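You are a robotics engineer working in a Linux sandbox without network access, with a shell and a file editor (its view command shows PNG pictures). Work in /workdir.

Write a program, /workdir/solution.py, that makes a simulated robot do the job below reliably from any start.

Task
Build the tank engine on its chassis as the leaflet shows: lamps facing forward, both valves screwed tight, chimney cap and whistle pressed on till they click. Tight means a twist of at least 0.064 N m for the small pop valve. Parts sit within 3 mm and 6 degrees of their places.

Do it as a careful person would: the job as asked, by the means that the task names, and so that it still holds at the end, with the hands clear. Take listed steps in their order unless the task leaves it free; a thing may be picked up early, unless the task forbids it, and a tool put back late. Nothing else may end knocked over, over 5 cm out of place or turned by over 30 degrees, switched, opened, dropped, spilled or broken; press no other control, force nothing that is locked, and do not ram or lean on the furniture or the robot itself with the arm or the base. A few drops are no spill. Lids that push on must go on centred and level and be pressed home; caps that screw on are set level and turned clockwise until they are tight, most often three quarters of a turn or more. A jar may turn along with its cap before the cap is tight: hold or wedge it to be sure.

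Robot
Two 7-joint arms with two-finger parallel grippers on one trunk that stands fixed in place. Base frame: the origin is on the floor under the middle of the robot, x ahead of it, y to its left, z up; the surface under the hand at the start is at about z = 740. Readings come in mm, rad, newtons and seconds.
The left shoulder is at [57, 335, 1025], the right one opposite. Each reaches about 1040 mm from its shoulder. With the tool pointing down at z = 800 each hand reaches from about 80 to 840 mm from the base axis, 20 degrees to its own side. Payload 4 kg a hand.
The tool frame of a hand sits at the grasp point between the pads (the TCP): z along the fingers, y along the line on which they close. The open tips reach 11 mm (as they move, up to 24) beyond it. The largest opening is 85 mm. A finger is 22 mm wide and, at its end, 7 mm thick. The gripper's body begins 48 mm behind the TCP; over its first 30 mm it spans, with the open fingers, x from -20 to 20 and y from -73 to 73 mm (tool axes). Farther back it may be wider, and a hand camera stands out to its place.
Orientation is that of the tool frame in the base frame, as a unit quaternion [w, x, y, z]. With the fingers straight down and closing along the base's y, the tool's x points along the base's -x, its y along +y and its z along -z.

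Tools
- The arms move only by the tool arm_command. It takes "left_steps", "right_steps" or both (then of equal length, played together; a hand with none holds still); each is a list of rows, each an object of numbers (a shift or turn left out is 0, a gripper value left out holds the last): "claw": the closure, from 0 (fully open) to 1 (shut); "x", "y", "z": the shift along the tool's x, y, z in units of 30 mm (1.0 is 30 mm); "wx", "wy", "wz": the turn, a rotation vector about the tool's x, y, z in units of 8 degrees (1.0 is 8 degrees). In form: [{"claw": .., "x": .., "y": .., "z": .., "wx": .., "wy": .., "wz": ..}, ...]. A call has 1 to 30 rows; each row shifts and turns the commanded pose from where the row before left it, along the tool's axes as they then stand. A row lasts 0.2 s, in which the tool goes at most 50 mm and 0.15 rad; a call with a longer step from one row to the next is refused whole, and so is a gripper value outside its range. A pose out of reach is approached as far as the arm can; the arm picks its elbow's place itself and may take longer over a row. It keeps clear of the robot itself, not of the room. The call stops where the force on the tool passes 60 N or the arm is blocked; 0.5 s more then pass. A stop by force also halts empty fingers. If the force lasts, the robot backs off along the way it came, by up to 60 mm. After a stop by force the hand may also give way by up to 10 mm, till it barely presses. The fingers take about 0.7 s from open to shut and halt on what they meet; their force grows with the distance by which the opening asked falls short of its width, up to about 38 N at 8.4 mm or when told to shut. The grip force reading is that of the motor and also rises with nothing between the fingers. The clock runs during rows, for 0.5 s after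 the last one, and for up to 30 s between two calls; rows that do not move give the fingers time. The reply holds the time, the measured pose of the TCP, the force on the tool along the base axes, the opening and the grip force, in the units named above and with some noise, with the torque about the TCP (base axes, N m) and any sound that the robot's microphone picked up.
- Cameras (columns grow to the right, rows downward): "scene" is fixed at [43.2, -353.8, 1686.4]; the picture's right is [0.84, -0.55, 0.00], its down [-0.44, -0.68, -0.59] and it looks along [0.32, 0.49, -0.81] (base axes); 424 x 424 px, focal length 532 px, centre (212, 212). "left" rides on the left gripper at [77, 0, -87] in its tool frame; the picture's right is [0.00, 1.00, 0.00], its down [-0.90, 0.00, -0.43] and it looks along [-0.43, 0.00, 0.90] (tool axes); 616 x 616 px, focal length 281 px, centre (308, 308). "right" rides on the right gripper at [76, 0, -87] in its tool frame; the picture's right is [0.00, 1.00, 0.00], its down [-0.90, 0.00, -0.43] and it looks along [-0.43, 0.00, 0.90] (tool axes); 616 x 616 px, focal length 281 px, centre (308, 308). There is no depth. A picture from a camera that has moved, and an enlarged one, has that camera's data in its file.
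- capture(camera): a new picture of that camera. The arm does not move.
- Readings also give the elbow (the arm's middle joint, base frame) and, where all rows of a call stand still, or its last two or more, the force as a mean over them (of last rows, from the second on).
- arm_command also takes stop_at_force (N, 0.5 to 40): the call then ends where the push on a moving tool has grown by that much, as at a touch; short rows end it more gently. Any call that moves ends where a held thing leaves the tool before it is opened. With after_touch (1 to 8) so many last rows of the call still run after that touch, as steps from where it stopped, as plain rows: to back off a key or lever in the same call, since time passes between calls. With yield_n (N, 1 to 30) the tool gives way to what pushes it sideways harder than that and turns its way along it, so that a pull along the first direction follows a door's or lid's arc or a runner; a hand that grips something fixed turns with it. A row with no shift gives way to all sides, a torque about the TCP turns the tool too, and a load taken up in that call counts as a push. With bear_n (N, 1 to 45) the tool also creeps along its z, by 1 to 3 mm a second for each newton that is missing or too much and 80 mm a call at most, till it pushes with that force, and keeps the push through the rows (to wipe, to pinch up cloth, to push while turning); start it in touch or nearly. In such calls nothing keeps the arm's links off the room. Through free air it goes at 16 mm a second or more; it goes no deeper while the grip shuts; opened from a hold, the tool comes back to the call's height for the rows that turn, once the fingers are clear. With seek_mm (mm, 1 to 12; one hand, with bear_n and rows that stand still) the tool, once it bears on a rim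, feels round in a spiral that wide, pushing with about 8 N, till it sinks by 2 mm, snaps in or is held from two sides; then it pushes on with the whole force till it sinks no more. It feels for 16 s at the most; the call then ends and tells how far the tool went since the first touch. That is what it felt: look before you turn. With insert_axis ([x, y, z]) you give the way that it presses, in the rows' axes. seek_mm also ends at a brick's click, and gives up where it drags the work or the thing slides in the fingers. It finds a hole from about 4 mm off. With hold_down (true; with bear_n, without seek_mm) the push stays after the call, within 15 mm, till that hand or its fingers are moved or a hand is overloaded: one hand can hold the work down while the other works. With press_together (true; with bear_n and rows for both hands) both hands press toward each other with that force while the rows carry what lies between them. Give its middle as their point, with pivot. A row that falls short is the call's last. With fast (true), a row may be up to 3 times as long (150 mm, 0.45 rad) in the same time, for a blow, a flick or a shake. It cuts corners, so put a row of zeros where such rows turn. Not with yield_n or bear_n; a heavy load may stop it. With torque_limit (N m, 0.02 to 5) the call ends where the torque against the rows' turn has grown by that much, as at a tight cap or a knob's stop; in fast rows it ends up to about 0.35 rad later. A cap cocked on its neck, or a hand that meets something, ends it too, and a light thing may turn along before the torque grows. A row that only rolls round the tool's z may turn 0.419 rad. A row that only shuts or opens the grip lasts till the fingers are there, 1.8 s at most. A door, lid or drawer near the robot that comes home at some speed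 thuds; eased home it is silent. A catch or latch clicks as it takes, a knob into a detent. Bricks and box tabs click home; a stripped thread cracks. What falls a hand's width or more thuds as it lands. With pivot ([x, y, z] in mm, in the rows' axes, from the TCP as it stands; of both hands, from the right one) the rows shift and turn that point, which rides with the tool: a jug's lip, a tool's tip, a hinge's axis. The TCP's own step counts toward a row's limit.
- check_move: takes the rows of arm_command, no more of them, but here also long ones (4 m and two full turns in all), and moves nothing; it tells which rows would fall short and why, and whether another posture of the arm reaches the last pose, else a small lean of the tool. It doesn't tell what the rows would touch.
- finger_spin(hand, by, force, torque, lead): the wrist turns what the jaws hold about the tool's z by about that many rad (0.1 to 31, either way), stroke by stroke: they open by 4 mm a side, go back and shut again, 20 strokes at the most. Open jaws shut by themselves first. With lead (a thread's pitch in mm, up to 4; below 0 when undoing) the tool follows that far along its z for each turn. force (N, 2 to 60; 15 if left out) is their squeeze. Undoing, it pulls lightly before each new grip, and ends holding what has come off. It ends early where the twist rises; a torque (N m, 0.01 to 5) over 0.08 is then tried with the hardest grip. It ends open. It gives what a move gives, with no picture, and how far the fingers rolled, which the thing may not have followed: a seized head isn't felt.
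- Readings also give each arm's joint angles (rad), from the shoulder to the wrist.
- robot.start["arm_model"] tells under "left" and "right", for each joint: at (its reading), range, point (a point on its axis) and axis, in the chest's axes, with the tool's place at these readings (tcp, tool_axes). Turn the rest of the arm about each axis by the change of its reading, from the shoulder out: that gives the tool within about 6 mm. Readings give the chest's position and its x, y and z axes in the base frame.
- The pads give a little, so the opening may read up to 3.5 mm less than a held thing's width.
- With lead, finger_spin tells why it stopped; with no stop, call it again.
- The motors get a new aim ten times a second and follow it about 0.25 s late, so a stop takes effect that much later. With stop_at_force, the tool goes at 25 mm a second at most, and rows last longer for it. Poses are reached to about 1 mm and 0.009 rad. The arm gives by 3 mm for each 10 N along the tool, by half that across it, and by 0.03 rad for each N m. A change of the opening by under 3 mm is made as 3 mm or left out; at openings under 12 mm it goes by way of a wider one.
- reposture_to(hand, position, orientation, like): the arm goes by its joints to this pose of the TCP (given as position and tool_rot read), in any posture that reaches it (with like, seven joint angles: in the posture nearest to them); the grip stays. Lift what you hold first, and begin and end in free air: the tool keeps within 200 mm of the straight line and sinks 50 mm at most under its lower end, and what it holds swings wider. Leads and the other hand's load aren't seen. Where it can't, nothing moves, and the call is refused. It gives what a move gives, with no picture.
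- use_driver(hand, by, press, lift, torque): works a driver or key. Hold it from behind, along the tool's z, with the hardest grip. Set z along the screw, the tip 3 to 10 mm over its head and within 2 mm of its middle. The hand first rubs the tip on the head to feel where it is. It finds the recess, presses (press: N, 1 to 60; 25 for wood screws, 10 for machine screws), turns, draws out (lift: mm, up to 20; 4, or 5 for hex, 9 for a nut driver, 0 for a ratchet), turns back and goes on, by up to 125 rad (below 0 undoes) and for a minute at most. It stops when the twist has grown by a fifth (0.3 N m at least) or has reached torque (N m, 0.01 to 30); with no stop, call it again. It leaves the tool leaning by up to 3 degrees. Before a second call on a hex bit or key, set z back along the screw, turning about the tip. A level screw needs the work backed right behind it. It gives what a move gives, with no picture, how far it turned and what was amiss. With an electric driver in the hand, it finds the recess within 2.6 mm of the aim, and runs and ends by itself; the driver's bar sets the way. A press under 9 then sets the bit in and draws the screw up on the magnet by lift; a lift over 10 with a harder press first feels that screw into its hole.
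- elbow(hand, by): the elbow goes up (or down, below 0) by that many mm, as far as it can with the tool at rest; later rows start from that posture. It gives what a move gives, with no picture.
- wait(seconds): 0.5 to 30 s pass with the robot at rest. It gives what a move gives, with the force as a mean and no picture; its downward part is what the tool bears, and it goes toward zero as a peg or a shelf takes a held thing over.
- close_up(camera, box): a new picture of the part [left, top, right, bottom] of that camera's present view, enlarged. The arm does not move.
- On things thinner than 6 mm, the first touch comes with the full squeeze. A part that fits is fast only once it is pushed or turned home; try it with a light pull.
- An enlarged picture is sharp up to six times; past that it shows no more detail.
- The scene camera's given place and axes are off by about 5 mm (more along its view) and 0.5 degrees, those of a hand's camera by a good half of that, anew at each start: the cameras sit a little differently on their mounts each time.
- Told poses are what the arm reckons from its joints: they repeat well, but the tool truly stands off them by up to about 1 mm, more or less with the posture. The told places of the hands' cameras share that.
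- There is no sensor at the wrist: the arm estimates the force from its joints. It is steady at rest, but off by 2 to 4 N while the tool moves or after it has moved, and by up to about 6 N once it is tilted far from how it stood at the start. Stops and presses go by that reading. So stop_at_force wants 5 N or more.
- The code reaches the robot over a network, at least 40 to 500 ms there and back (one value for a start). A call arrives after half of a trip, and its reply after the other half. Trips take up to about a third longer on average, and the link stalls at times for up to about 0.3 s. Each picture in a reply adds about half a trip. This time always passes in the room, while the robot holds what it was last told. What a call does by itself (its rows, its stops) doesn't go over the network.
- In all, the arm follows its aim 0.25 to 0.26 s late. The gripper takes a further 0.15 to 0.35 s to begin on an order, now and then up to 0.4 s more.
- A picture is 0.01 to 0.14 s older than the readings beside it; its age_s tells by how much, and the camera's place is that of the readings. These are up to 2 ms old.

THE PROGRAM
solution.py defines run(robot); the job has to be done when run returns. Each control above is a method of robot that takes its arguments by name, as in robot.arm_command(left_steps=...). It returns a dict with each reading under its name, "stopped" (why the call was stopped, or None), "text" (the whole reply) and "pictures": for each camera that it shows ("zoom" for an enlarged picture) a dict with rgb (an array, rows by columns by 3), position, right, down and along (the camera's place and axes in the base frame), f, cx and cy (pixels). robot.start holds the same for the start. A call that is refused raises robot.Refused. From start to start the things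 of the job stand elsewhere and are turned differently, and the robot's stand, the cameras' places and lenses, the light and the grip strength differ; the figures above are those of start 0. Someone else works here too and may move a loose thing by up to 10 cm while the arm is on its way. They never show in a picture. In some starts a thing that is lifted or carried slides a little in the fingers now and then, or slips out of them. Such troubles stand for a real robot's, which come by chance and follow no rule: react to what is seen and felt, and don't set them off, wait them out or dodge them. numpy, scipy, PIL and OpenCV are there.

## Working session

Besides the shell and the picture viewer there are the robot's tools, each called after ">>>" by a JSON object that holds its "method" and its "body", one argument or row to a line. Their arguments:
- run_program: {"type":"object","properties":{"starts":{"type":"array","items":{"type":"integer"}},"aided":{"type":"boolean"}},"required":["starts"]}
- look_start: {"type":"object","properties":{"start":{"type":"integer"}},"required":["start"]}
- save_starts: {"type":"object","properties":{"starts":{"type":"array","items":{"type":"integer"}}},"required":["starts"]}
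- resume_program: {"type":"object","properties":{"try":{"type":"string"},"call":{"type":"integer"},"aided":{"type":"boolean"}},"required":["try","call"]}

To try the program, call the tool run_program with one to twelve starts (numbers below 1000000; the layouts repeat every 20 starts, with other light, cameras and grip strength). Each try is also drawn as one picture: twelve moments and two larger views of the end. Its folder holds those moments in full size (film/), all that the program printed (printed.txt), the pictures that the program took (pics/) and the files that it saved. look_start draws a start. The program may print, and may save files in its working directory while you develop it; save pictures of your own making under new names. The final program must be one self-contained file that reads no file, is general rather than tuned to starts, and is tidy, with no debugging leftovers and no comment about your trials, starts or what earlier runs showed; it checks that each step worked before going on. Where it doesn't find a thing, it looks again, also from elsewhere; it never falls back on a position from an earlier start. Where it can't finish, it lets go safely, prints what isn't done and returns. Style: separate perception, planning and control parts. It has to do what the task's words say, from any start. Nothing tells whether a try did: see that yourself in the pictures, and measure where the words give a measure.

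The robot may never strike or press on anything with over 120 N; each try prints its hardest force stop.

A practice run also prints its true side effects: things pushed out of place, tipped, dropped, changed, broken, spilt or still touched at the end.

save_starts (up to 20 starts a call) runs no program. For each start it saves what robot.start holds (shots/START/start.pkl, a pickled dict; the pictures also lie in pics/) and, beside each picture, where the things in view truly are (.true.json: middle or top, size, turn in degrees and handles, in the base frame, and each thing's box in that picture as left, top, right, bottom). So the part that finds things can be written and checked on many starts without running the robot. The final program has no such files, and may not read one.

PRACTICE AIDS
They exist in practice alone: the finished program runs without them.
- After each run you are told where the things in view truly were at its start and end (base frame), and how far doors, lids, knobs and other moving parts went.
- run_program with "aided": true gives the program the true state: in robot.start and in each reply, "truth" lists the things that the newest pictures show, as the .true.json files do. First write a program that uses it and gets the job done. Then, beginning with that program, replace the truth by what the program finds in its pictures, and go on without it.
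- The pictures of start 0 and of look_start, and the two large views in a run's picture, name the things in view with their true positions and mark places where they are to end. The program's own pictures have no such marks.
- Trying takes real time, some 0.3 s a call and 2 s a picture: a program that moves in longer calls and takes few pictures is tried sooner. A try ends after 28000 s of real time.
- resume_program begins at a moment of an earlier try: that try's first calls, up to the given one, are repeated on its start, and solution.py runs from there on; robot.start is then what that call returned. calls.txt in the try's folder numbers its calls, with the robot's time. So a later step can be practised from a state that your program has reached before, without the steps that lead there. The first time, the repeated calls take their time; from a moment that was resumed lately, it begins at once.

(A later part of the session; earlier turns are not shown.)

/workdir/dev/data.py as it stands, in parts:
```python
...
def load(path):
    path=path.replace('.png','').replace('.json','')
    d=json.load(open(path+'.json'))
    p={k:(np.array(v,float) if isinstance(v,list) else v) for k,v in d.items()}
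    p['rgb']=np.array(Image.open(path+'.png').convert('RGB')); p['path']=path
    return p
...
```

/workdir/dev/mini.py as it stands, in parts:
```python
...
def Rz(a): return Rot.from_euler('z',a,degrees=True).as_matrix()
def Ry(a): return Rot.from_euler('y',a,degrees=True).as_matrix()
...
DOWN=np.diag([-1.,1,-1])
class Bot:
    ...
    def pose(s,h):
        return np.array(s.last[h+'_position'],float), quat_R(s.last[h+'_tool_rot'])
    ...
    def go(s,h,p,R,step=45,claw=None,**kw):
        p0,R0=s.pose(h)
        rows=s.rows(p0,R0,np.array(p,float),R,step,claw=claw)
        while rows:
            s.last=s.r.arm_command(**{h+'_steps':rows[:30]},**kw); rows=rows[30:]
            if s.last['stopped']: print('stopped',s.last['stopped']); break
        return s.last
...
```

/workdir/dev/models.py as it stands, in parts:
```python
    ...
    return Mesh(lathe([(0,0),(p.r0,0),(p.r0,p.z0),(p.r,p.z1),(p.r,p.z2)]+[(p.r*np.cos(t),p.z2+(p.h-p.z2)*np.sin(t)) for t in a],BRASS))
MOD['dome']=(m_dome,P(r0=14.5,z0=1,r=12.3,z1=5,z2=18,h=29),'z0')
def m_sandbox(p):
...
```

View /workdir/view/a.png

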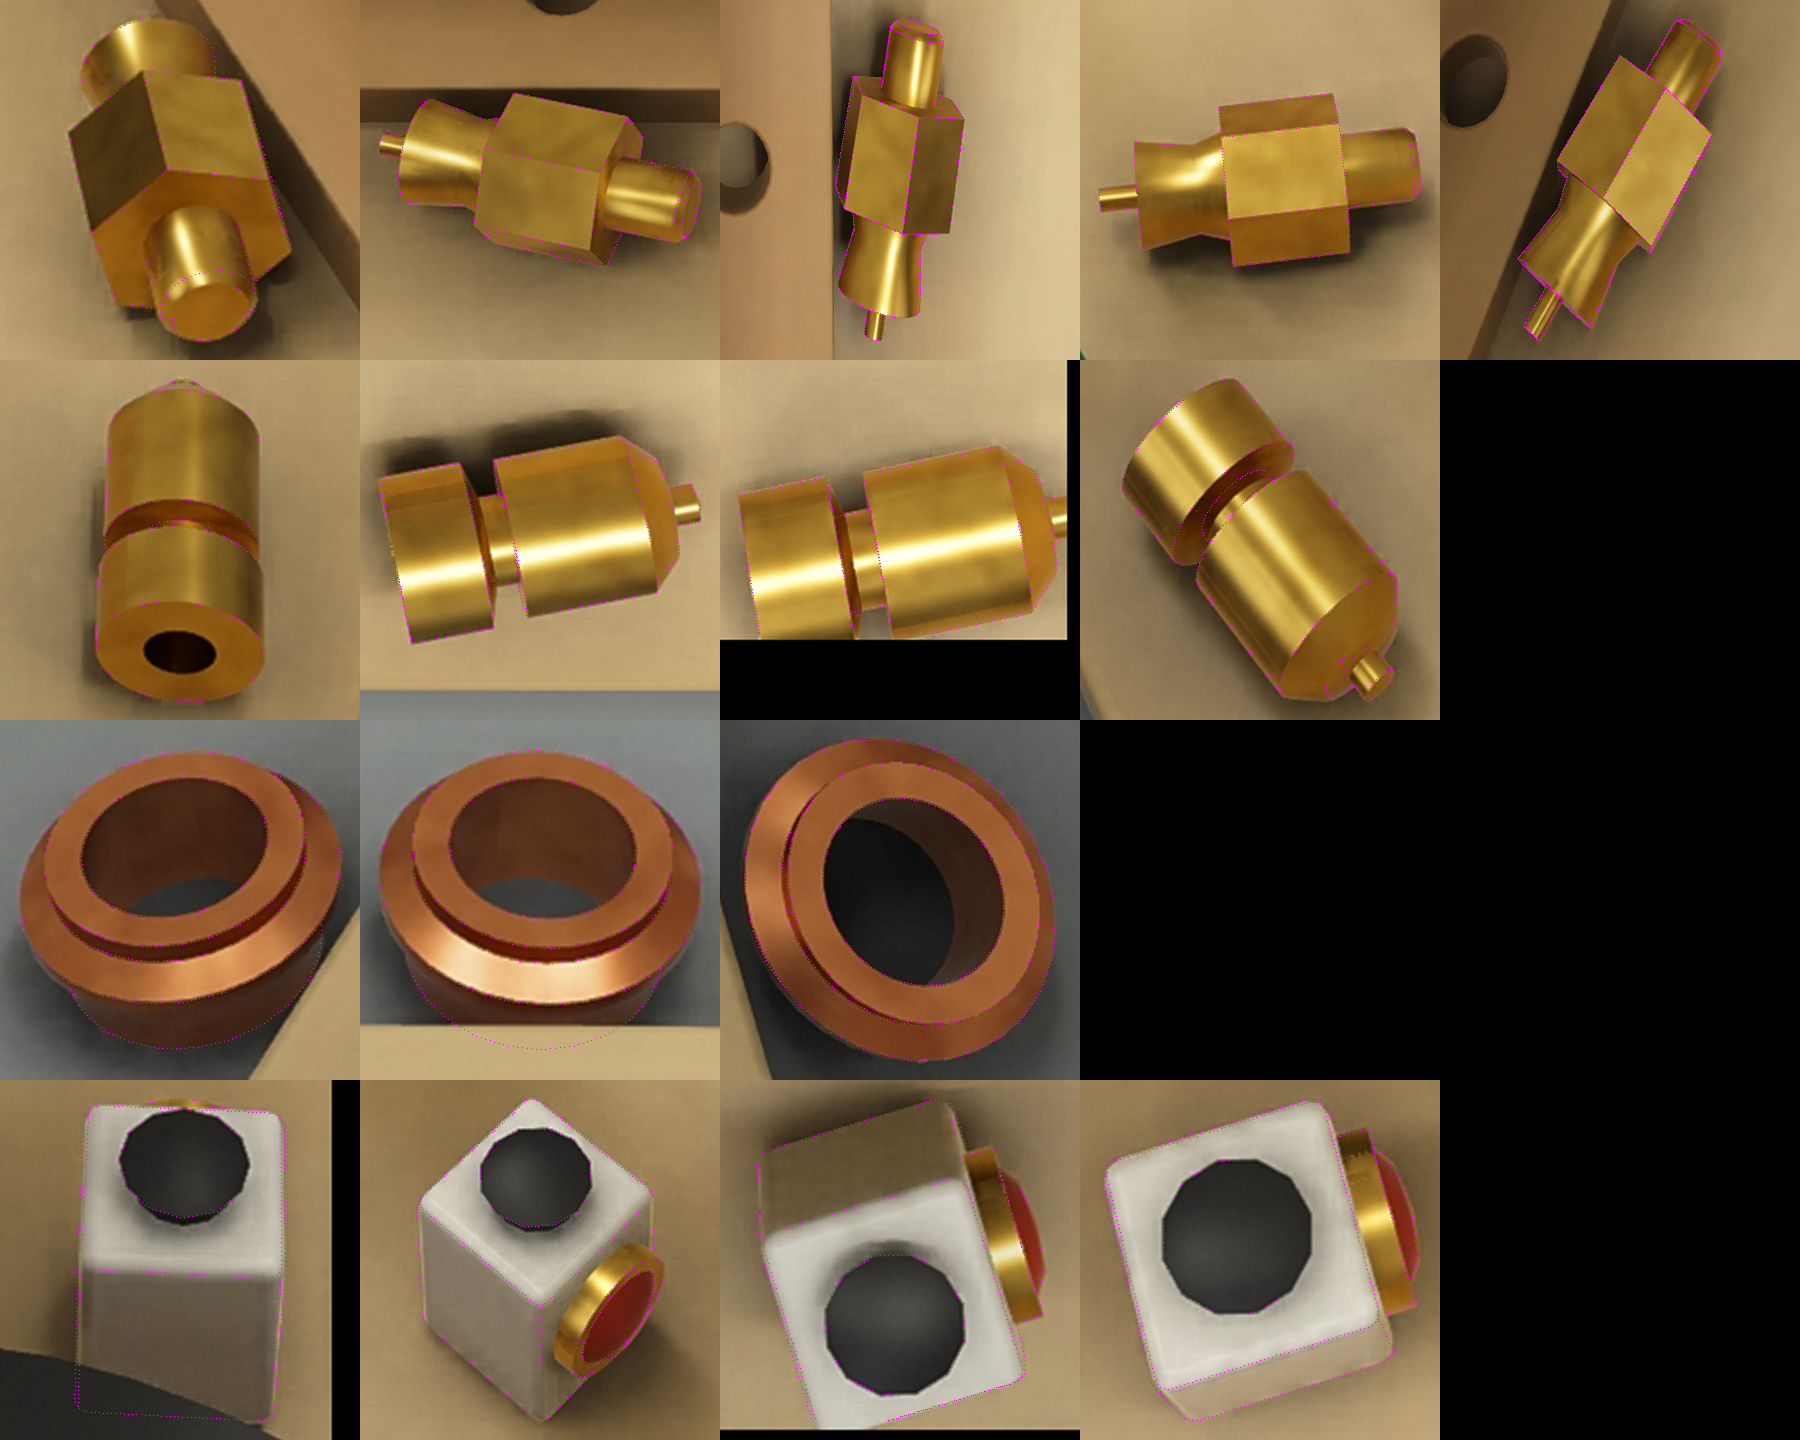

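```bash
cd /workdir && time python3 dev/m2.py sandbox,chimney,dome,lid 5 360
```

```text
[427.32  -2.16 750.12] [ 0. -0.  1.] 168.95468614722031
[451.58 -75.15 749.98] [0. 0. 1.] -177.71110672189445
sandbox 0.6 support [0.66 0.57 0.58 0.57 0.48 0.63 0.58 0.62 0.64 0.62 0.57 0.55 0.64 0.54]
sandbox 0.6 support [0.66 0.57 0.58 0.56 0.48 0.62 0.57 0.62 0.64 0.62 0.57 0.55 0.64 0.54]
hx=12.16 hy=9.18 h=17.57 r=1.20 kr=4.97 top=20.94
[320.42 -12.12 748.99] [ 0. -0.  1.] 4.303144193076686e-06
chimney 0.6 support [0.8  0.78 0.74 0.85 0.81 0.82 0.81 0.77]
chimney 0.6 support [0.76 0.77 0.73 0.74 0.71 0.71 0.8  0.72]
r0=13.07 z0=0.07 r=10.05 z1=5.34 z2=29.87 rs=7.04 z3=34.85 rt=4.94 h=35.95 ri=4.94
[542.68 -30.35 750.97] [ 0. -0.  1.] -4.460221289314048e-06
dome 0.6 support [0.43 0.46 0.54 0.44 0.35 0.37 0.48]
dome 0.6 support [0.43 0.46 0.54 0.44 0.35 0.38 0.49]
r0=14.84 z0=1.00 r=14.56 z1=4.92 z2=15.73 h=27.95
[281.36 507.59 749.93] [-0. -0.  1.] 3.4419723504445086e-06
[261.32 438.71 749.  ] [-0. -0.  1.] -2.5460243773741968e-08
lid 0.6 support [0.49 0.65 0.67 0.66 0.32 0.64 0.66]
lid 0.6 support [0.49 0.65 0.67 0.66 0.32 0.65 0.66]
r=8.91 z1=10.08 r2=7.00 z2=11.00 r3=3.50 z3=11.80 h=12.00
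real	0m17.274s
user	0m22.645s
sys	0m1.302s
```

View /workdir/view/a.png

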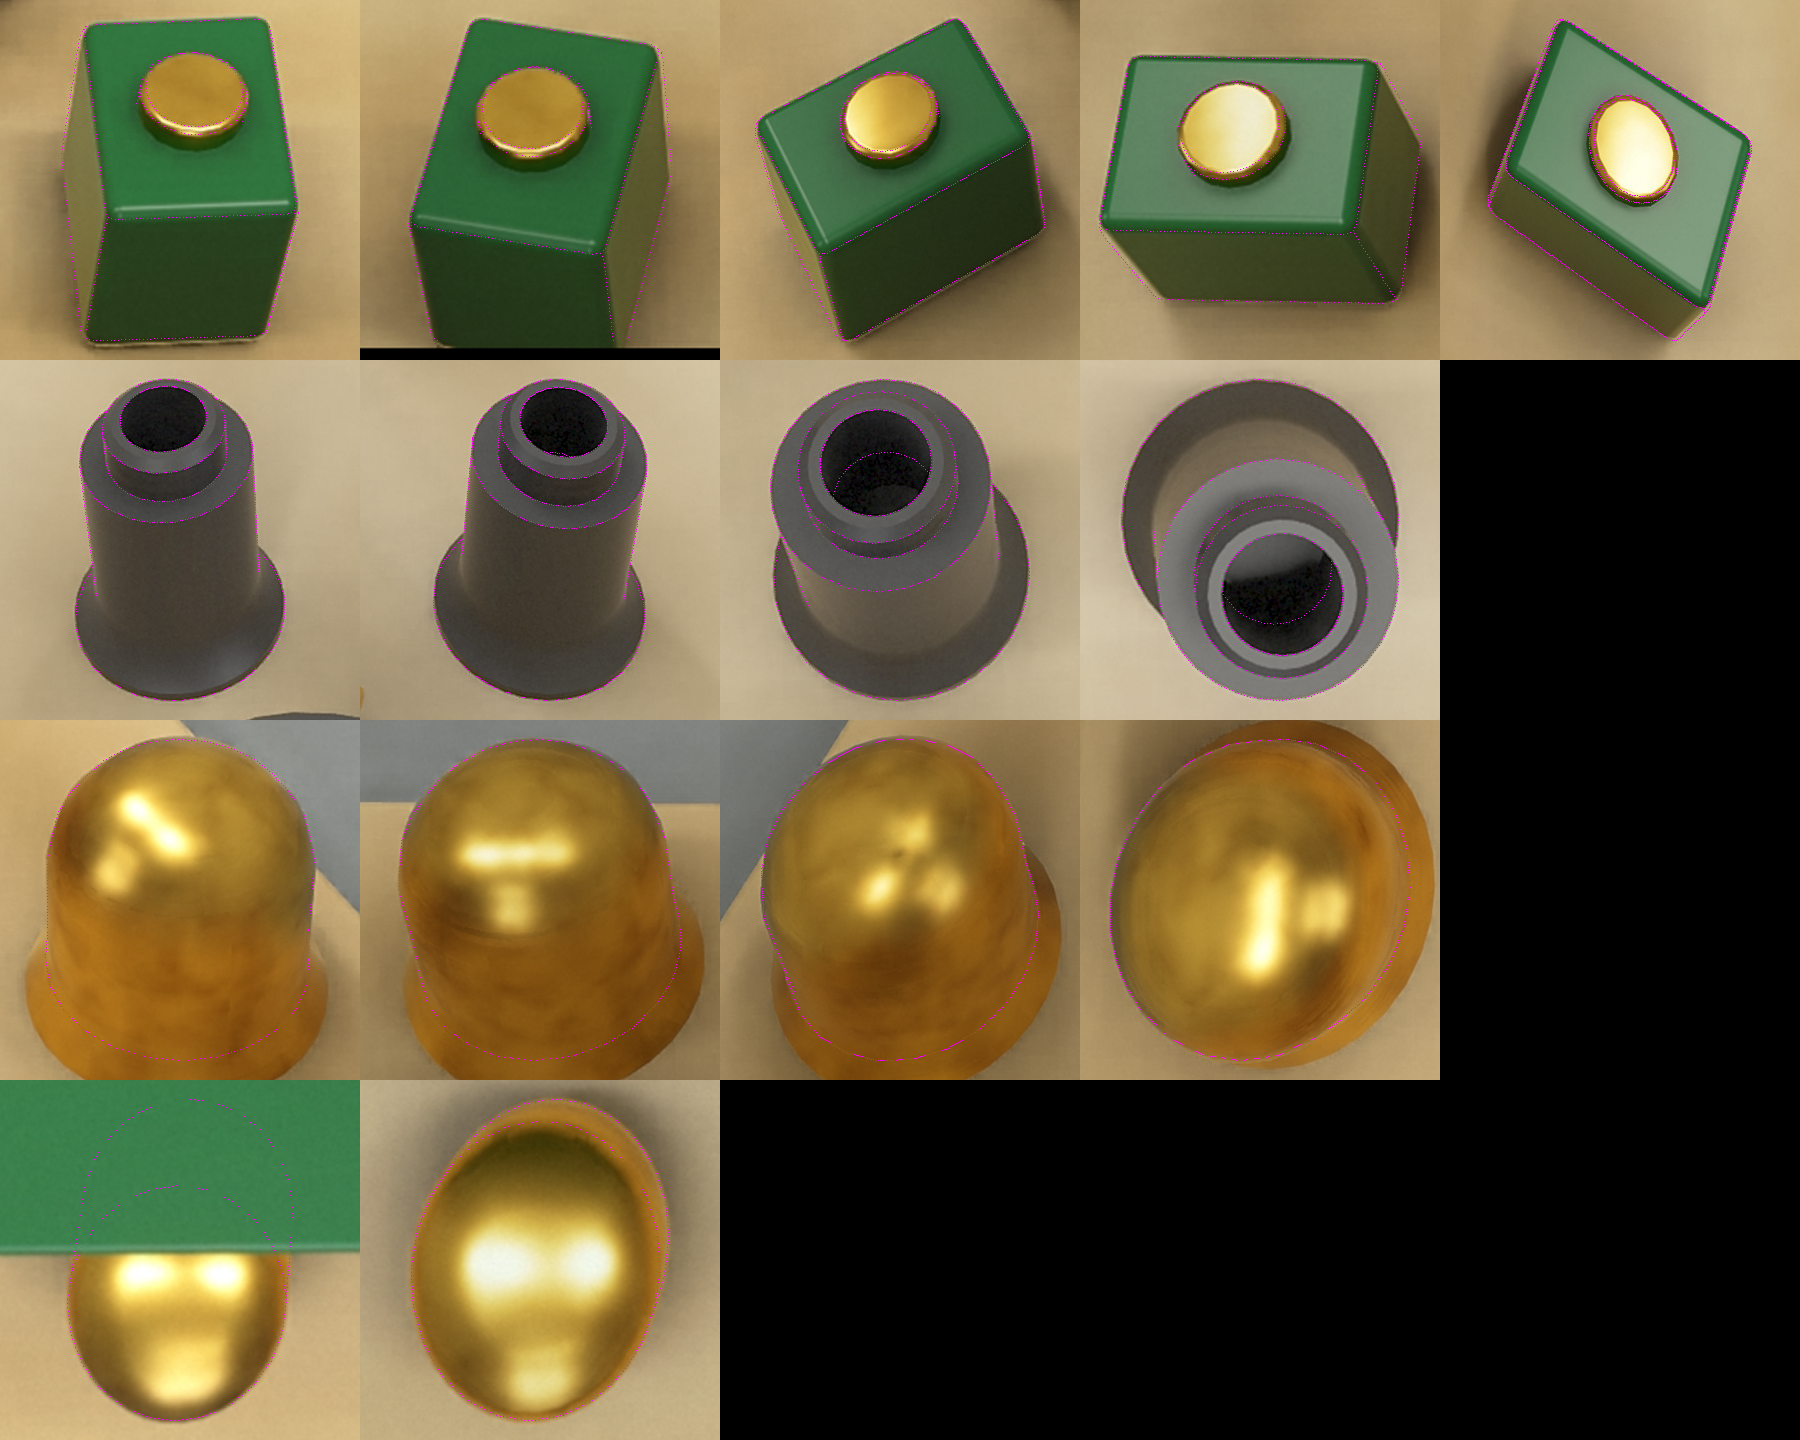

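```bash
cd /workdir && sed -i 's/P(r0=14.5,z0=1,r=12.3,z1=5,z2=18,h=29)/P(r0=17.5,z0=.3,r=14.5,z1=5,z2=17,h=30)/' dev/models.py && time python3 dev/m2.py dome,smokebox,boiler,tank 5 380
```

```text
[540.72 -30.99 749.99] [0. 0. 1.] -3.0635461395868568e-06
dome 0.6 support [0.71 0.7  0.7  0.74 0.64 0.69 0.76]
dome 0.6 support [0.71 0.7  0.7  0.74 0.64 0.7  0.76]
r0=17.05 z0=0.30 r=14.43 z1=4.99 z2=19.31 h=31.58
[269.07  64.11 749.71] [-0. -0.  1.] 84.05052772469813
smokebox 0.6 support [0.78 0.76 0.7  0.74 0.6  0.71 0.78]
smokebox 0.6 support [0.78 0.76 0.7  0.74 0.6  0.71 0.78]
sx=21.10 sy=21.79 az=45.48 hx=23.31 r=29.01 dr=24.15 dx=6.82 nr=1.47 nx=32.76 px=0.68 fr=13.10 fz=75.60 pr=6.02 h=85.65 c=2.24 tr=4.64
[505.85 205.41 748.48] [-0.  0.  1.] -89.97912661829938
boiler 0.6 support [0.68 0.69 0.71 0.7 ]
boiler 0.6 support [0.67 0.69 0.71 0.71]
hx=81.78 r=27.00 rb=27.30 az=44.72 bw=1.77 b0=-80.26 b1=-43.00 b2=1.44 b3=46.36 b4=80.69 fhx=20.00 fhy=26.00 fx=-61.30 shx=9.00 shy=16.00 sx=64.72 v0=-62.69 v1=-22.40 vr=7.85 vz=81.43 vi=3.58 vh=3.11 vc=1.79 dx=25.98 sr=17.18 sz=73.38 dr=9.89 h=91.51 dc=4.09 dt=7.74
[318.09 500.5  749.48] [-0.  0.  1.] -90.05261909214047
[378.19 500.55 750.01] [-0. -0.  1.] -90.07833998656037
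tank 0.6 support [0.75 0.84 0.86 0.86 0.72 0.55 0.75 0.73 0.72 0.71 0.78 0.69]
tank 0.6 support [0.75 0.84 0.86 0.86 0.71 0.56 0.75 0.73 0.72 0.72 0.78 0.69]
hx=61.75 hy=12.51 h=40.27 r=1.20 bx=43.91 br=4.59 tr=4.95 top=47.19 c=1.83
real	0m21.262s
user	0m30.928s
sys	0m0.747s
```

View /workdir/view/a.png

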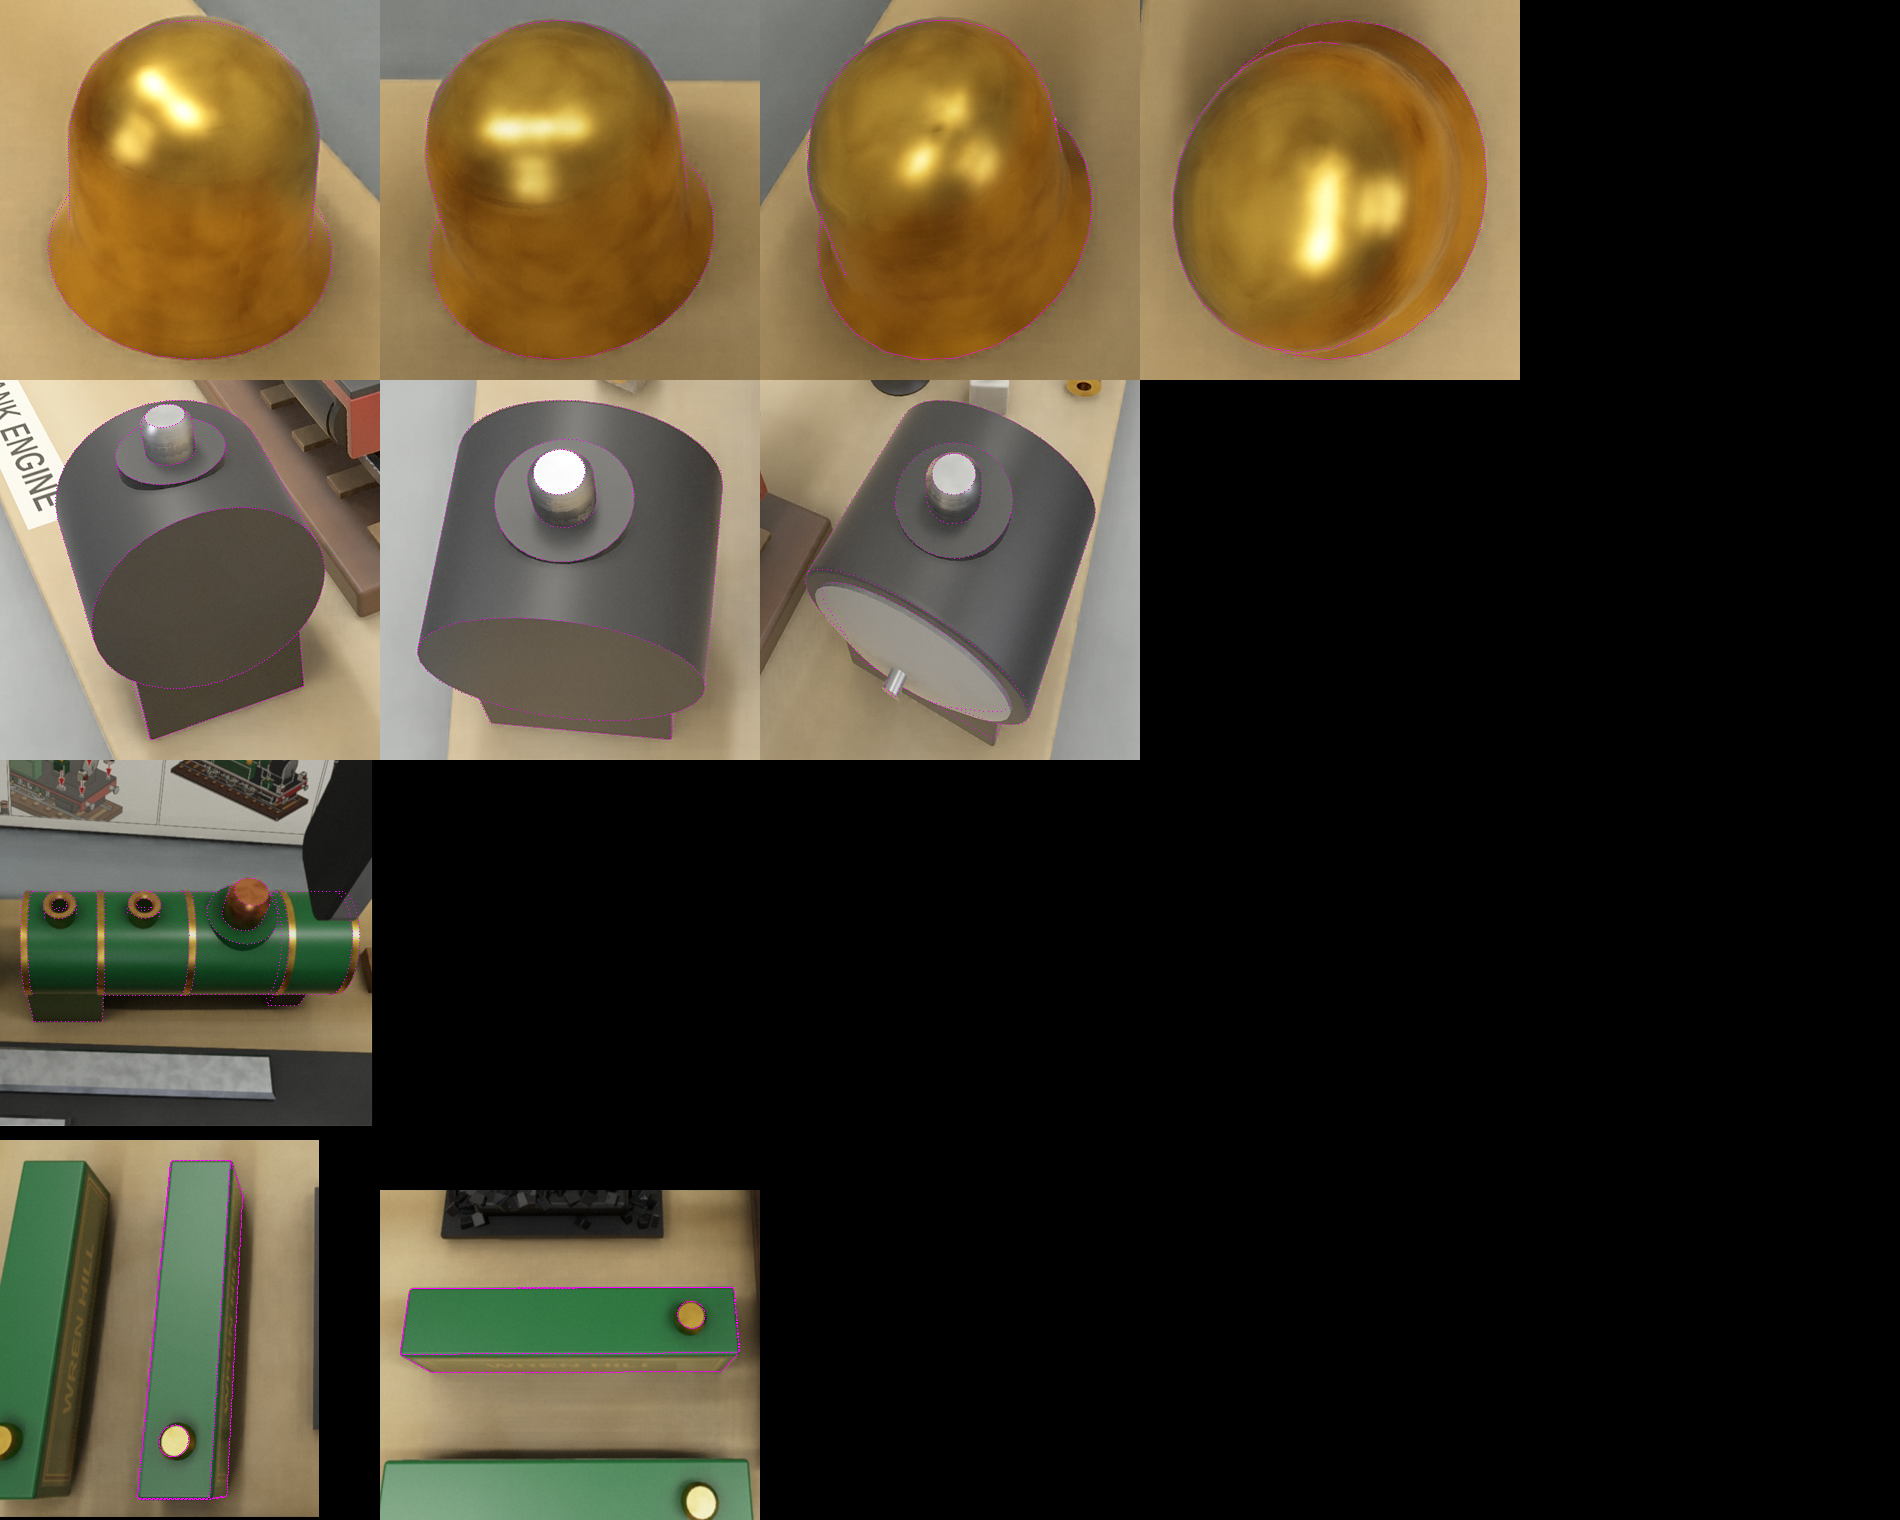

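```bash
cd /workdir && time python3 dev/m2.py bunker,cab,coal,roof,rack 5 370
```

```text
[518.54 525.25 751.07] [-0.  0.  1.] -0.09508622018291069
bunker 0.6 support [0.51 0.61 0.58 0.58 0.7  0.5 ]
bunker 0.6 support [0.5  0.61 0.57 0.58 0.68 0.5 ]
hx=20.29 hy=53.44 h=49.49 w=-0.06 fl=42.84
[521.18 378.58 750.45] [-0.  0.  1.] 0.006695466572341761
cab 0.6 support [0.65 0.64 0.66 0.66 0.6  0.46]
cab 0.6 support [0.66 0.64 0.67 0.67 0.6  0.46]
hx=27.91 hy=53.92 h=87.18 w=2.96 fl=10.00 py=36.06 pz=69.36 ro=10.94 ri=8.56 pt=0.62
[442.37 512.47 751.03] [-0. -0.  1.] 0.01793474294213127
coal 0.6 support [0.36 0.5  0.53 0.53 0.5  0.52]
coal 0.6 support [0.37 0.51 0.53 0.53 0.51 0.52]
hx=18.27 hy=50.37 h=4.61 rx=9.72 ry=34.09 top=19.00
[ 492.77 -200.85  750.77] [-0.   -0.18  0.98] 47.16738927931
roof 0.6 support [0.74 0.68 0.78 0.65 0.72 0.7  0.69 0.18]
roof 0.6 support [0.74 0.68 0.77 0.65 0.73 0.7  0.69 0.18]
hx=29.98 hy=57.08 u=5.00 e=6.68 c=15.83 px=24.00 py=50.00 vx=12.09 vy=11.08 h=26.04 v=-10.02 r=0.28 w=20.04 fr=6.59 fz=16.84 pr=2.43 pz=24.60
[510.35  47.55 749.45] [-0. -0.  1.] -89.9158520471328
rack 0.6 support [0.78 0.66 0.66 0.78 0.81 0.8  0.76 0.76 0.73 0.65]
rack 0.6 support [0.78 0.66 0.66 0.78 0.81 0.8  0.76 0.76 0.73 0.65]
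hx=42.66 hy=13.11 h=9.38 d=22.51 r=4.67
real	0m20.250s
user	0m28.574s
sys	0m0.975s
```

View /workdir/view/a.png

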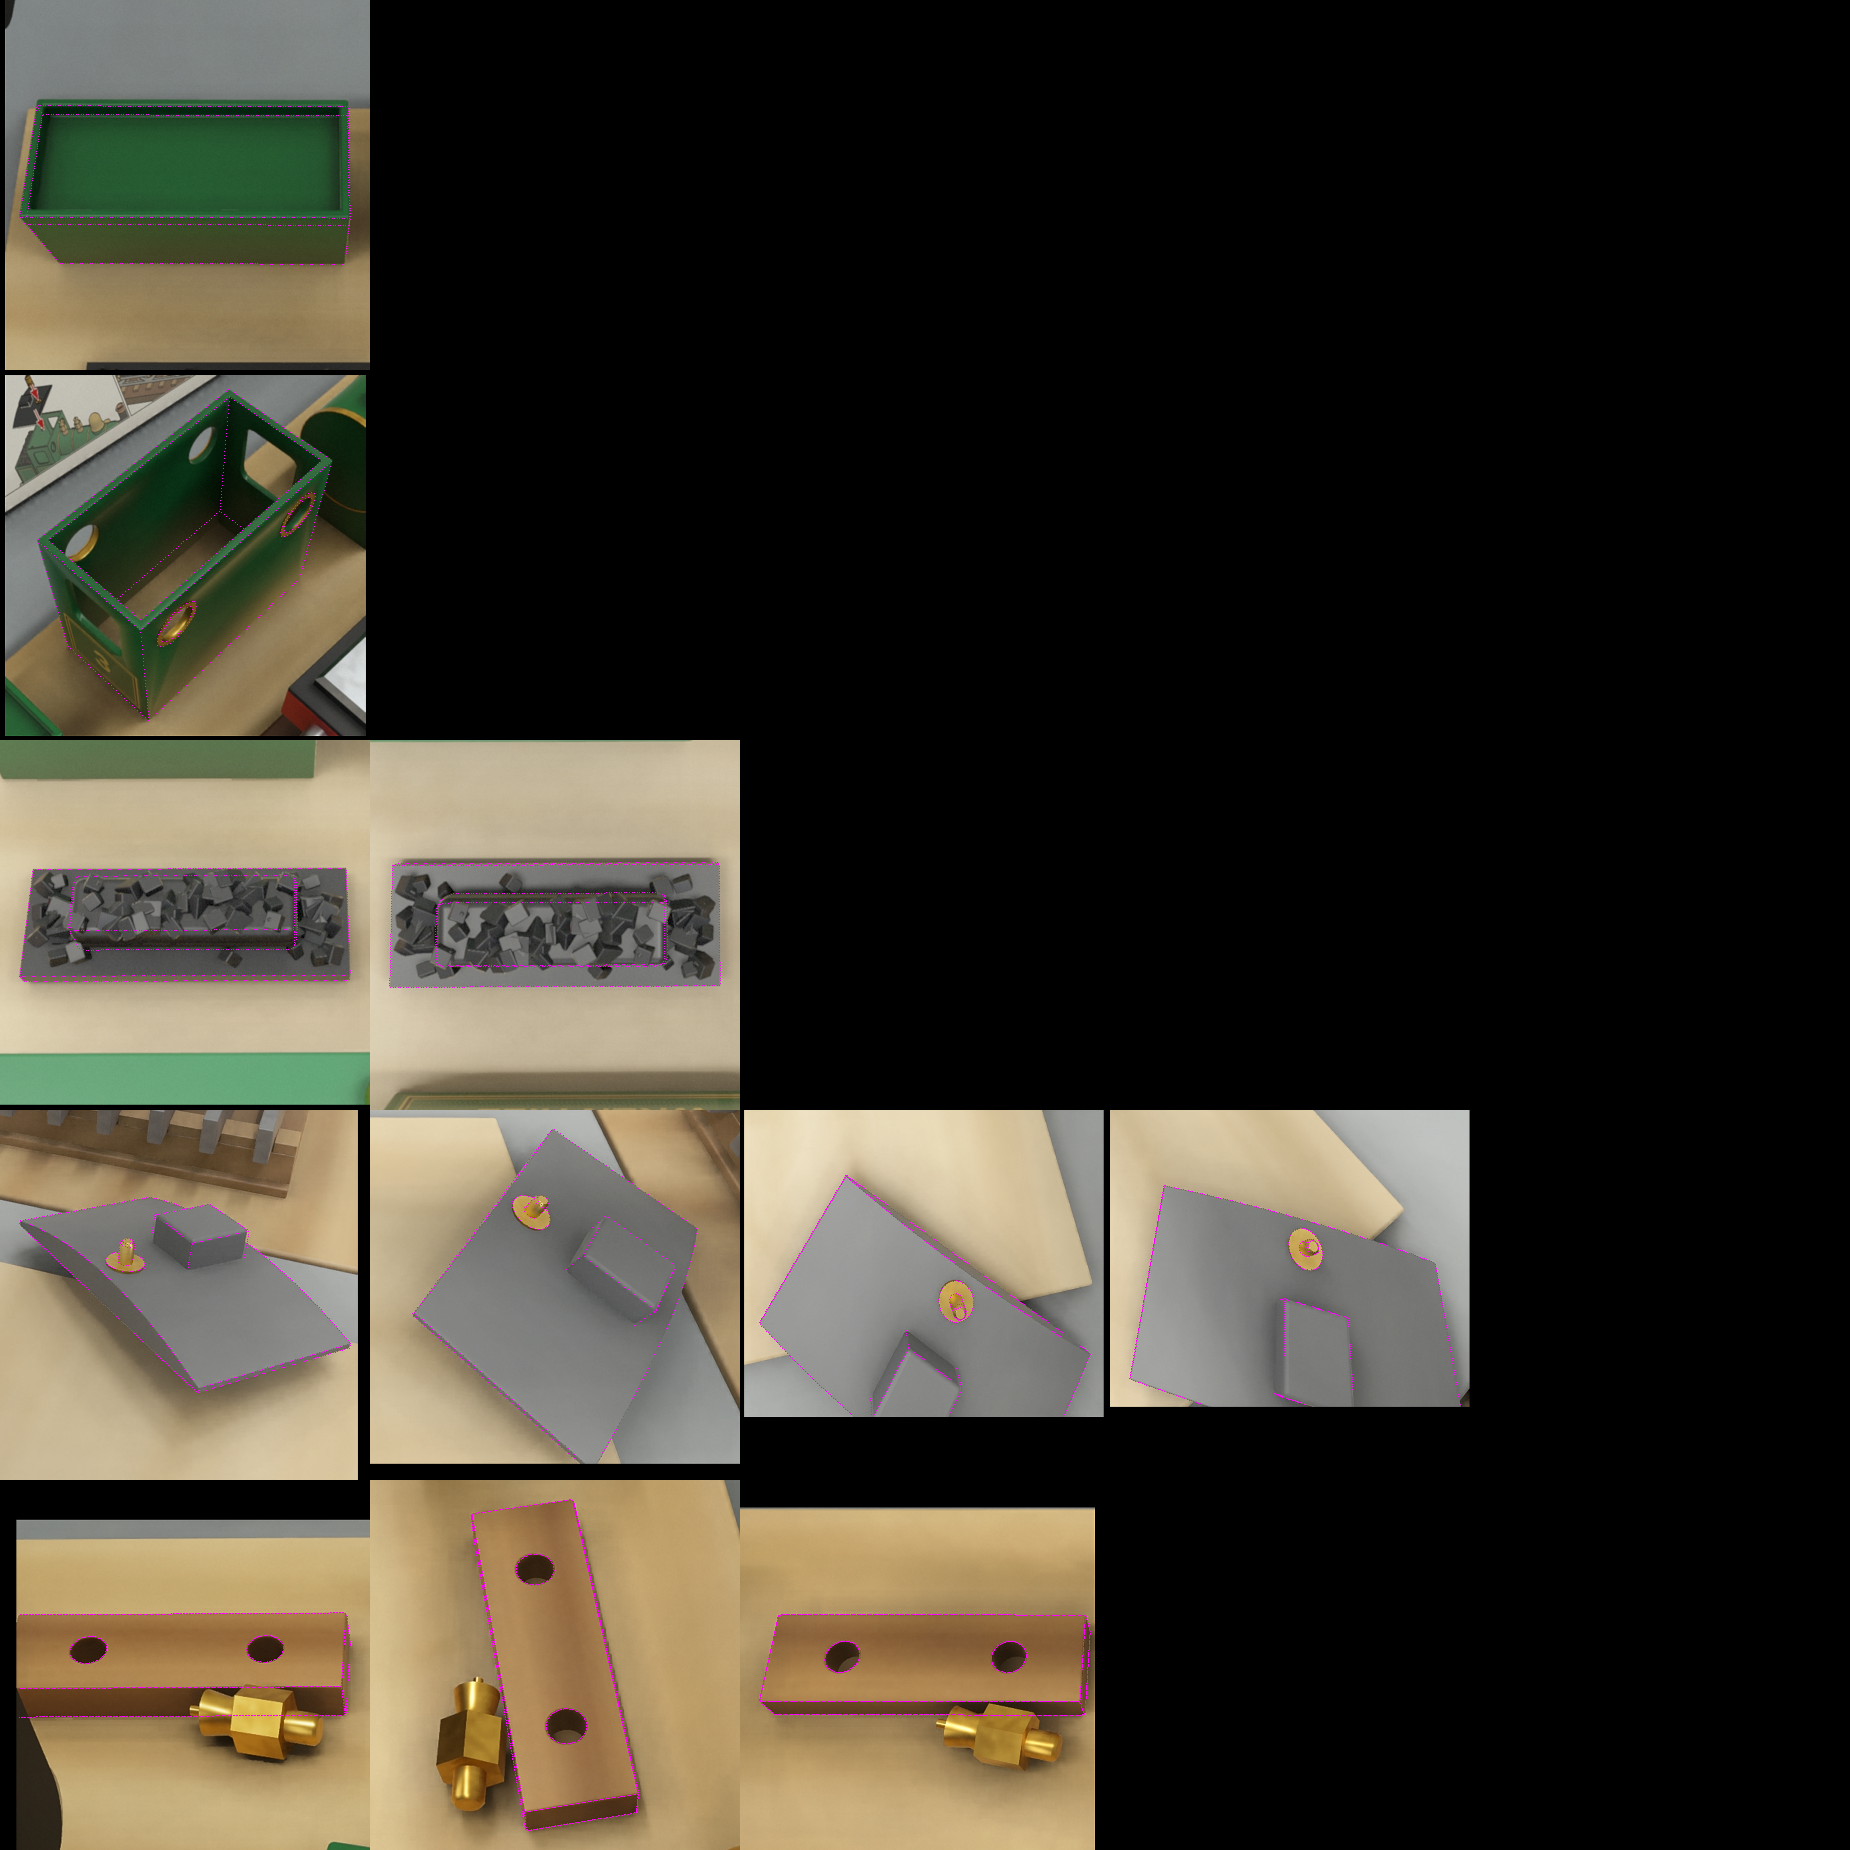

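```bash
cd /workdir
python3 - <<'E'
import pickle,numpy as np
np.set_printoptions(precision=3,suppress=True)
s=pickle.load(open('shots/0/start.pkl','rb'))
print([k for k in s])
for h in ('left','right'):
    m=s['arm_model'][h]
    for k,v in m.items():
        if isinstance(v,list) and isinstance(v[0],dict):
            for j in v: print(j)
        else: print(k,v)
print({k:v for k,v in s['arm_model'].items() if k not in('left','right')})
print(s['text'][:1500])
E
head -c 2500 runs/007_start0/calls.txt; ls runs/007_start0; head -c 1500 runs/002_start0/printed.txt
```

```text
['stopped', 'text', 'time_s', 'left_position', 'left_tool_rot', 'left_wrist_force', 'left_moment', 'left_finger_gap', 'left_grasp_force', 'left_joint angles', 'left_elbow', 'right_position', 'right_tool_rot', 'right_wrist_force', 'right_moment', 'right_finger_gap', 'right_grasp_force', 'right_joint angles', 'right_elbow', 'chest position', 'chest axes', 'pictures', 'arm_model']
at [-0.5133, 0.33161, -0.81297, 1.61129, 0.24731, 1.30324, 2.80265]
range [[-3.05433, 3.05433], [-2.19911, 2.19911], [-3.05433, 3.05433], [0.03491, 2.53073], [-3.05433, 3.05433], [-2.04204, 2.04204], [-3.05433, 3.05433]]
point [[60.0, 330.0, -128.4], [57.4, 334.7, 0.0], [113.9, 373.9, 198.9], [171.9, 401.5, 399.3], [360.0, 328.9, 346.3], [456.4, 294.8, 318.5], [456.8, 294.5, 151.1]]
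axis [[0.0, 0.0, -1.0], [-0.491, 0.8712, 0.0], [0.2836, 0.1599, 0.9455], [0.2608, 0.936, -0.2365], [0.9105, -0.3199, -0.2619], [0.3314, 0.9435, -0.0002], [0.0023, -0.001, -1.0]]
slides [False, False, False, False, False, False, False]
tcp [457.1, 294.3, 9.0]
tool_axes [[-1.0, -0.0011, -0.0023], [-0.0011, 1.0, -0.0011], [0.0023, -0.001, -1.0]]
at [0.09355, 0.6065, -0.64019, 1.21457, 0.35203, 1.42908, 2.44852]
range [[-3.05433, 3.05433], [-2.19911, 2.19911], [-3.05433, 3.05433], [0.03491, 2.53073], [-3.05433, 3.05433], [-2.04204, 2.04204], [-3.05433, 3.05433]]
point [[60.0, -330.0, -128.4], [60.5, -335.4, 0.0], [180.5, -330.5, 172.9], [296.3, -314.5, 347.9], [451.2, -177.6, 320.5], [531.6, -110.3, 305.4], [531.5, -110.4, 138.0]]
axis [[0.0, 0.0, 1.0], [-0.0935, 0.9956, 0.0], [-0.5675, -0.0533, -0.8216], [-0.5636, 0.7526, 0.3405], [-0.7605, -0.6337, 0.142], [-0.6403, 0.7682, -0.0009], [-0.0001, 0.0011, 1.0]]
slides [False, False, False, False, False, False, False]
tcp [531.5, -110.5, -4.1]
tool_axes [[-1.0, -0.0018, -0.0001], [-0.0018, 1.0, -0.0011], [0.0001, -0.0011, -1.0]]
{}
time_s: 0.0
left_position: [457.0, 294.4, 1033.8]
left_tool_rot: [0.001, -0.001, 1.0, -0.001]
left_wrist_force: [0.0, 0.0, 0.0]
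left_moment: [0.0, 0.0, 0.0]
left_finger_gap: 85.1
left_grasp_force: 0.1
left_joint angles: [-0.513, 0.332, -0.813, 1.611, 0.248, 1.304, 2.803]
left_elbow: [172.0, 402.0, 1424.1]
right_position: [531.6, -110.3, 1020.9]
right_tool_rot: [0.0, -0.001, 1.0, -0.001]
right_wrist_force: [0.0, 0.0, 0.0]
right_moment: [0.0, 0.0, 0.0]
right_finger_gap: 85.1
right_grasp_force: 0.1
right_joint angles: [0.094, 0.606, -0.641, 1.215, 0.353, 1.429, 2.449]
right_elbow: [295.9, -314.1, 1372.9]
chest position: [0.1, 0.1, 1024.9]
chest axes: [[1.0, 0.0004, 0.0], [-0.0004, 1.0, 0.0], [0.0, 0.0, 1.0]]
1 2.8 s arm_command
2 4.2 s arm_command
3 4.6 s capture
4 5.2 s close_up
5 5.8 s close_up
6 6.3 s close_up
7 6.9 s close_up
8 7.5 s close_up
9 8.1 s close_up
10 8.7 s close_up
11 12.6 s arm_command
12 12.9 s capture
13 13.5 s close_up
14 14.1 s close_up
15 14.7 s close_up
16 15.2 s close_up
17 15.8 s close_up
18 16.4 s close_up
19 17.0 s close_up
20 22.4 s arm_command
21 22.8 s capture
22 23.4 s close_up
23 24.0 s close_up
24 24.6 s close_up
25 25.1 s close_up
26 25.7 s close_up
27 26.3 s close_up
28 26.9 s close_up
29 30.4 s arm_command
30 30.7 s capture
31 31.3 s close_up
32 31.9 s close_up
33 32.5 s close_up
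34 33.0 s close_up
35 33.6 s close_up
36 34.2 s close_up
37 34.8 s close_up
38 37.5 s arm_command
39 37.8 s capture
40 38.4 s close_up
41 39.0 s close_up
42 39.6 s close_up
43 40.1 s close_up
44 40.7 s close_up
45 41.3 s close_up
46 41.9 s close_up
47 46.4 s arm_command
48 46.8 s capture
49 47.3 s close_up
50 47.9 s close_up
51 48.5 s close_up
52 49.0 s close_up
53 49.6 s close_up
54 50.2 s close_up
55 50.8 s close_up
56 53.8 s arm_command
57 54.2 s capture
58 54.8 s close_up
59 55.4 s close_up
60 55.9 s close_up
61 56.5 s close_up
62 60.0 s arm_command
63 60.4 s capture
64 61.0 s close_up
65 61.5 s close_up
66 62.1 s close_up
67 62.7 s close_up
68 68.4 s arm_command
69 68.8 s capture
70 69.3 s close_up
71 69.9 s close_up
72 70.5 s close_up
73 71.1 s close_up
74 76.0 s arm_command
75 76.4 s capture
76 77.0 s close_up
77 77.6 s close_up
78 78.2 s close_up
79 78.7 s close_up
80 83.2 s arm_command
81 83.6 s capture
82 84.2 s close_up
83 84.8 s close_up
84 85.3 s close_up
85 85.9 s close_up
86 89.2 s arm_command
87 89.6 s capture
88 90.2 s close_up
89 90.7 s close_up
90 91.3 s close_up
91 91.9 s close_up
92 93.9 s arm_command
93 94.3 s capture
94 94.9 s close_up
95 95.5 s close_up
96 99.1 s arm_command
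97 99.5 s capture
98 100.0 s close_up
99 100.6 s close_up
100 106.3 s arm_command
101 106.7 s capture
102 107.2 s close_up
103 107.8 s close_up
104 112.0 s arm_command
105 114.5 s arm_command
106 114.8 s capture
107 115.4 s close_up
108 116.0 s close_up
109 116.6 s close_up
110 117.2 s close_up
111 121.4 s arm_command
112 121.8 s capture
113 122.4 s close_up
114 122.9 s close_up
115 123.5 s close_up
116 124.1 s close_up
117 125.6 s arm_command
118 126.0 s capture
119 126.5 s close_up
120 127.1 s close_up
121 127.7 s close_up
122 128.3 s close_up
123 129.6 s arm_command
124 132.8 s arm_command
125 136.2 s arm_command
126 136.6 s capture
127 137.2 s close_ucalls.txt
film
film.png
pics
printed.txt
solution.py
time_s: 0.0
left_position: [457.0, 294.4, 1033.8]
left_tool_rot: [0.001, -0.001, 1.0, -0.001]
left_wrist_force: [0.0, 0.0, 0.0]
left_moment: [0.0, 0.0, 0.0]
left_finger_gap: 85.1
left_grasp_force: 0.1
left_joint angles: [-0.513, 0.332, -0.813, 1.611, 0.248, 1.304, 2.803]
left_elbow: [172.0, 402.0, 1424.1]
right_position: [531.6, -110.3, 1020.9]
right_tool_rot: [0.0, -0.001, 1.0, -0.001]
right_wrist_force: [0.0, 0.0, 0.0]
right_moment: [0.0, 0.0, 0.0]
right_finger_gap: 85.1
right_grasp_force: 0.1
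right_joint angles: [0.094, 0.606, -0.641, 1.215, 0.353, 1.429, 2.449]
right_elbow: [295.9, -314.1, 1372.9]
chest position: [0.1, 0.1, 1024.9]
chest axes: [[1.0, 0.0004, 0.0], [-0.0004, 1.0, 0.0], [0.0, 0.0, 1.0]]
[{'name': 'engine chassis', 'centre': [382.0, 237.0, 789.0], 'size': [373.0, 124.0, 80.0], 'yaw': -92.0, 'tilt': 0, 'foot_top_z': [749.0, 829.0]}, {'name': 'side tank', 'centre': [318.0, 500.0, 772.0], 'size': [124.0, 26.0, 47.0], 'yaw': -90.0, 'tilt': 0, 'foot_top_z': [749.0, 796.0]}, {'name': 'filler lid', 'centre': [281.0, 507.0, 755.0], 'size': [18.0, 18.0, 12.0], 'yaw': 27.0, 'tilt': 0, 'foot_top_z': [749.0, 761.0]}, {'name': 'small sandbox', 'centre': [451.0, -75.0, 759.0], 'size': [24.0, 18.0, 20.0], 'yaw': -178.0, 'tilt': 0, 'foot_top_z': [749.0, 769.0]}, {'name': 'engine headlamp', 'centre': [283.0, -10.0, 758.0], 'size': [14.0, 14.0, 19.0], 'yaw': -73.0, 'tilt': 0, 'foot_top_z': [749.0, 768.0]}, {'name': 'side tank', 'centre': [378.0, 500.0, 772.0], 'size': [124.0,
```

```bash
cd /workdir && cat dev/mini.py > solution.py && cat >> solution.py <<'E'
def run(robot):
    np.set_printoptions(precision=2,suppress=True,linewidth=200)
    b=Bot(robot); log=[]
    def rep(tag,p=None,R=None):
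        q,Q=b.pose('left'); log.append({k:v for k,v in b.last.items() if k!='pictures'})
        print(tag,'t',b.last['time_s'],q if p is None else q-p,'' if R is None else np.degrees(Rot.from_matrix(Q@R.T).as_rotvec()),np.array(b.last['left_joint angles']),b.last['left_wrist_force'],b.last['left_finger_gap'],b.last['stopped'])
    def cmd(rows,**kw):
        b.last=robot.arm_command(left_steps=rows,**kw)
    for p,R in [((350,0,950),DOWN),((500,300,950),Rz(90)@DOWN),((300,450,950),Rz(170)@DOWN),((450,100,950),Rz(60)@DOWN@Ry(-45)),((350,-80,900),DOWN)]:
        b.go('left',p,R); rep('go',np.array(p),R)
        b.last=robot.wait(seconds=.5); rep(' wait',np.array(p),R)
        b.go('left',p,R); rep(' again',np.array(p),R)
        b.go('left',p,R); rep(' again',np.array(p),R)
        cmd([{}]); rep(' zero',np.array(p),R)
    for d in (.1,.1,.2,.3,.5,1,-.2,-.2,-.5,-1):
        q=b.pose('left')[0]; cmd([{'y':d/30}]); rep('small %g'%d,q)
    for c in (.2,.5,.7,.72,.8,.85,.9,1,.9,.8,0):
        cmd([{'claw':c}]); print(c,b.last['time_s'],b.last['left_finger_gap'],b.last['left_grasp_force'])
    for rows in ([{'wz':10}],[{'wz':-10}],[{'x':-20}],[{'wz':3},{'wy':10},{'z':2}]):
        r=robot.check_move(left_steps=rows); print({k:v for k,v in r.items() if not k.startswith(('left_','right_'))})
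    cmd([{'claw':1}]); b.go('left',(350,-100,790),DOWN); rep('above')
    cmd([{'z':1}],stop_at_force=6); rep('touch'); print(b.last['text'])
    b.last=robot.wait(seconds=.5); rep('wait')
    cmd([{}]); rep('zero')
    cmd([{'z':-.3}]); rep('up 9')
    cmd([{'z':.1}]*6,stop_at_force=6); rep('touch slow')
    cmd([{'z':-.2}]); rep('up 6')
    cmd([{}]*8,bear_n=8); rep('bear');print(b.last['text'])
    cmd([{}]*8,bear_n=20); rep('bear20')
    cmd([{}]); rep('zero')
    cmd([{'z':-1.5}]*2); rep('up')
    pickle.dump(log,open('log.pkl','wb'))
E
```

```text
(no output)
```

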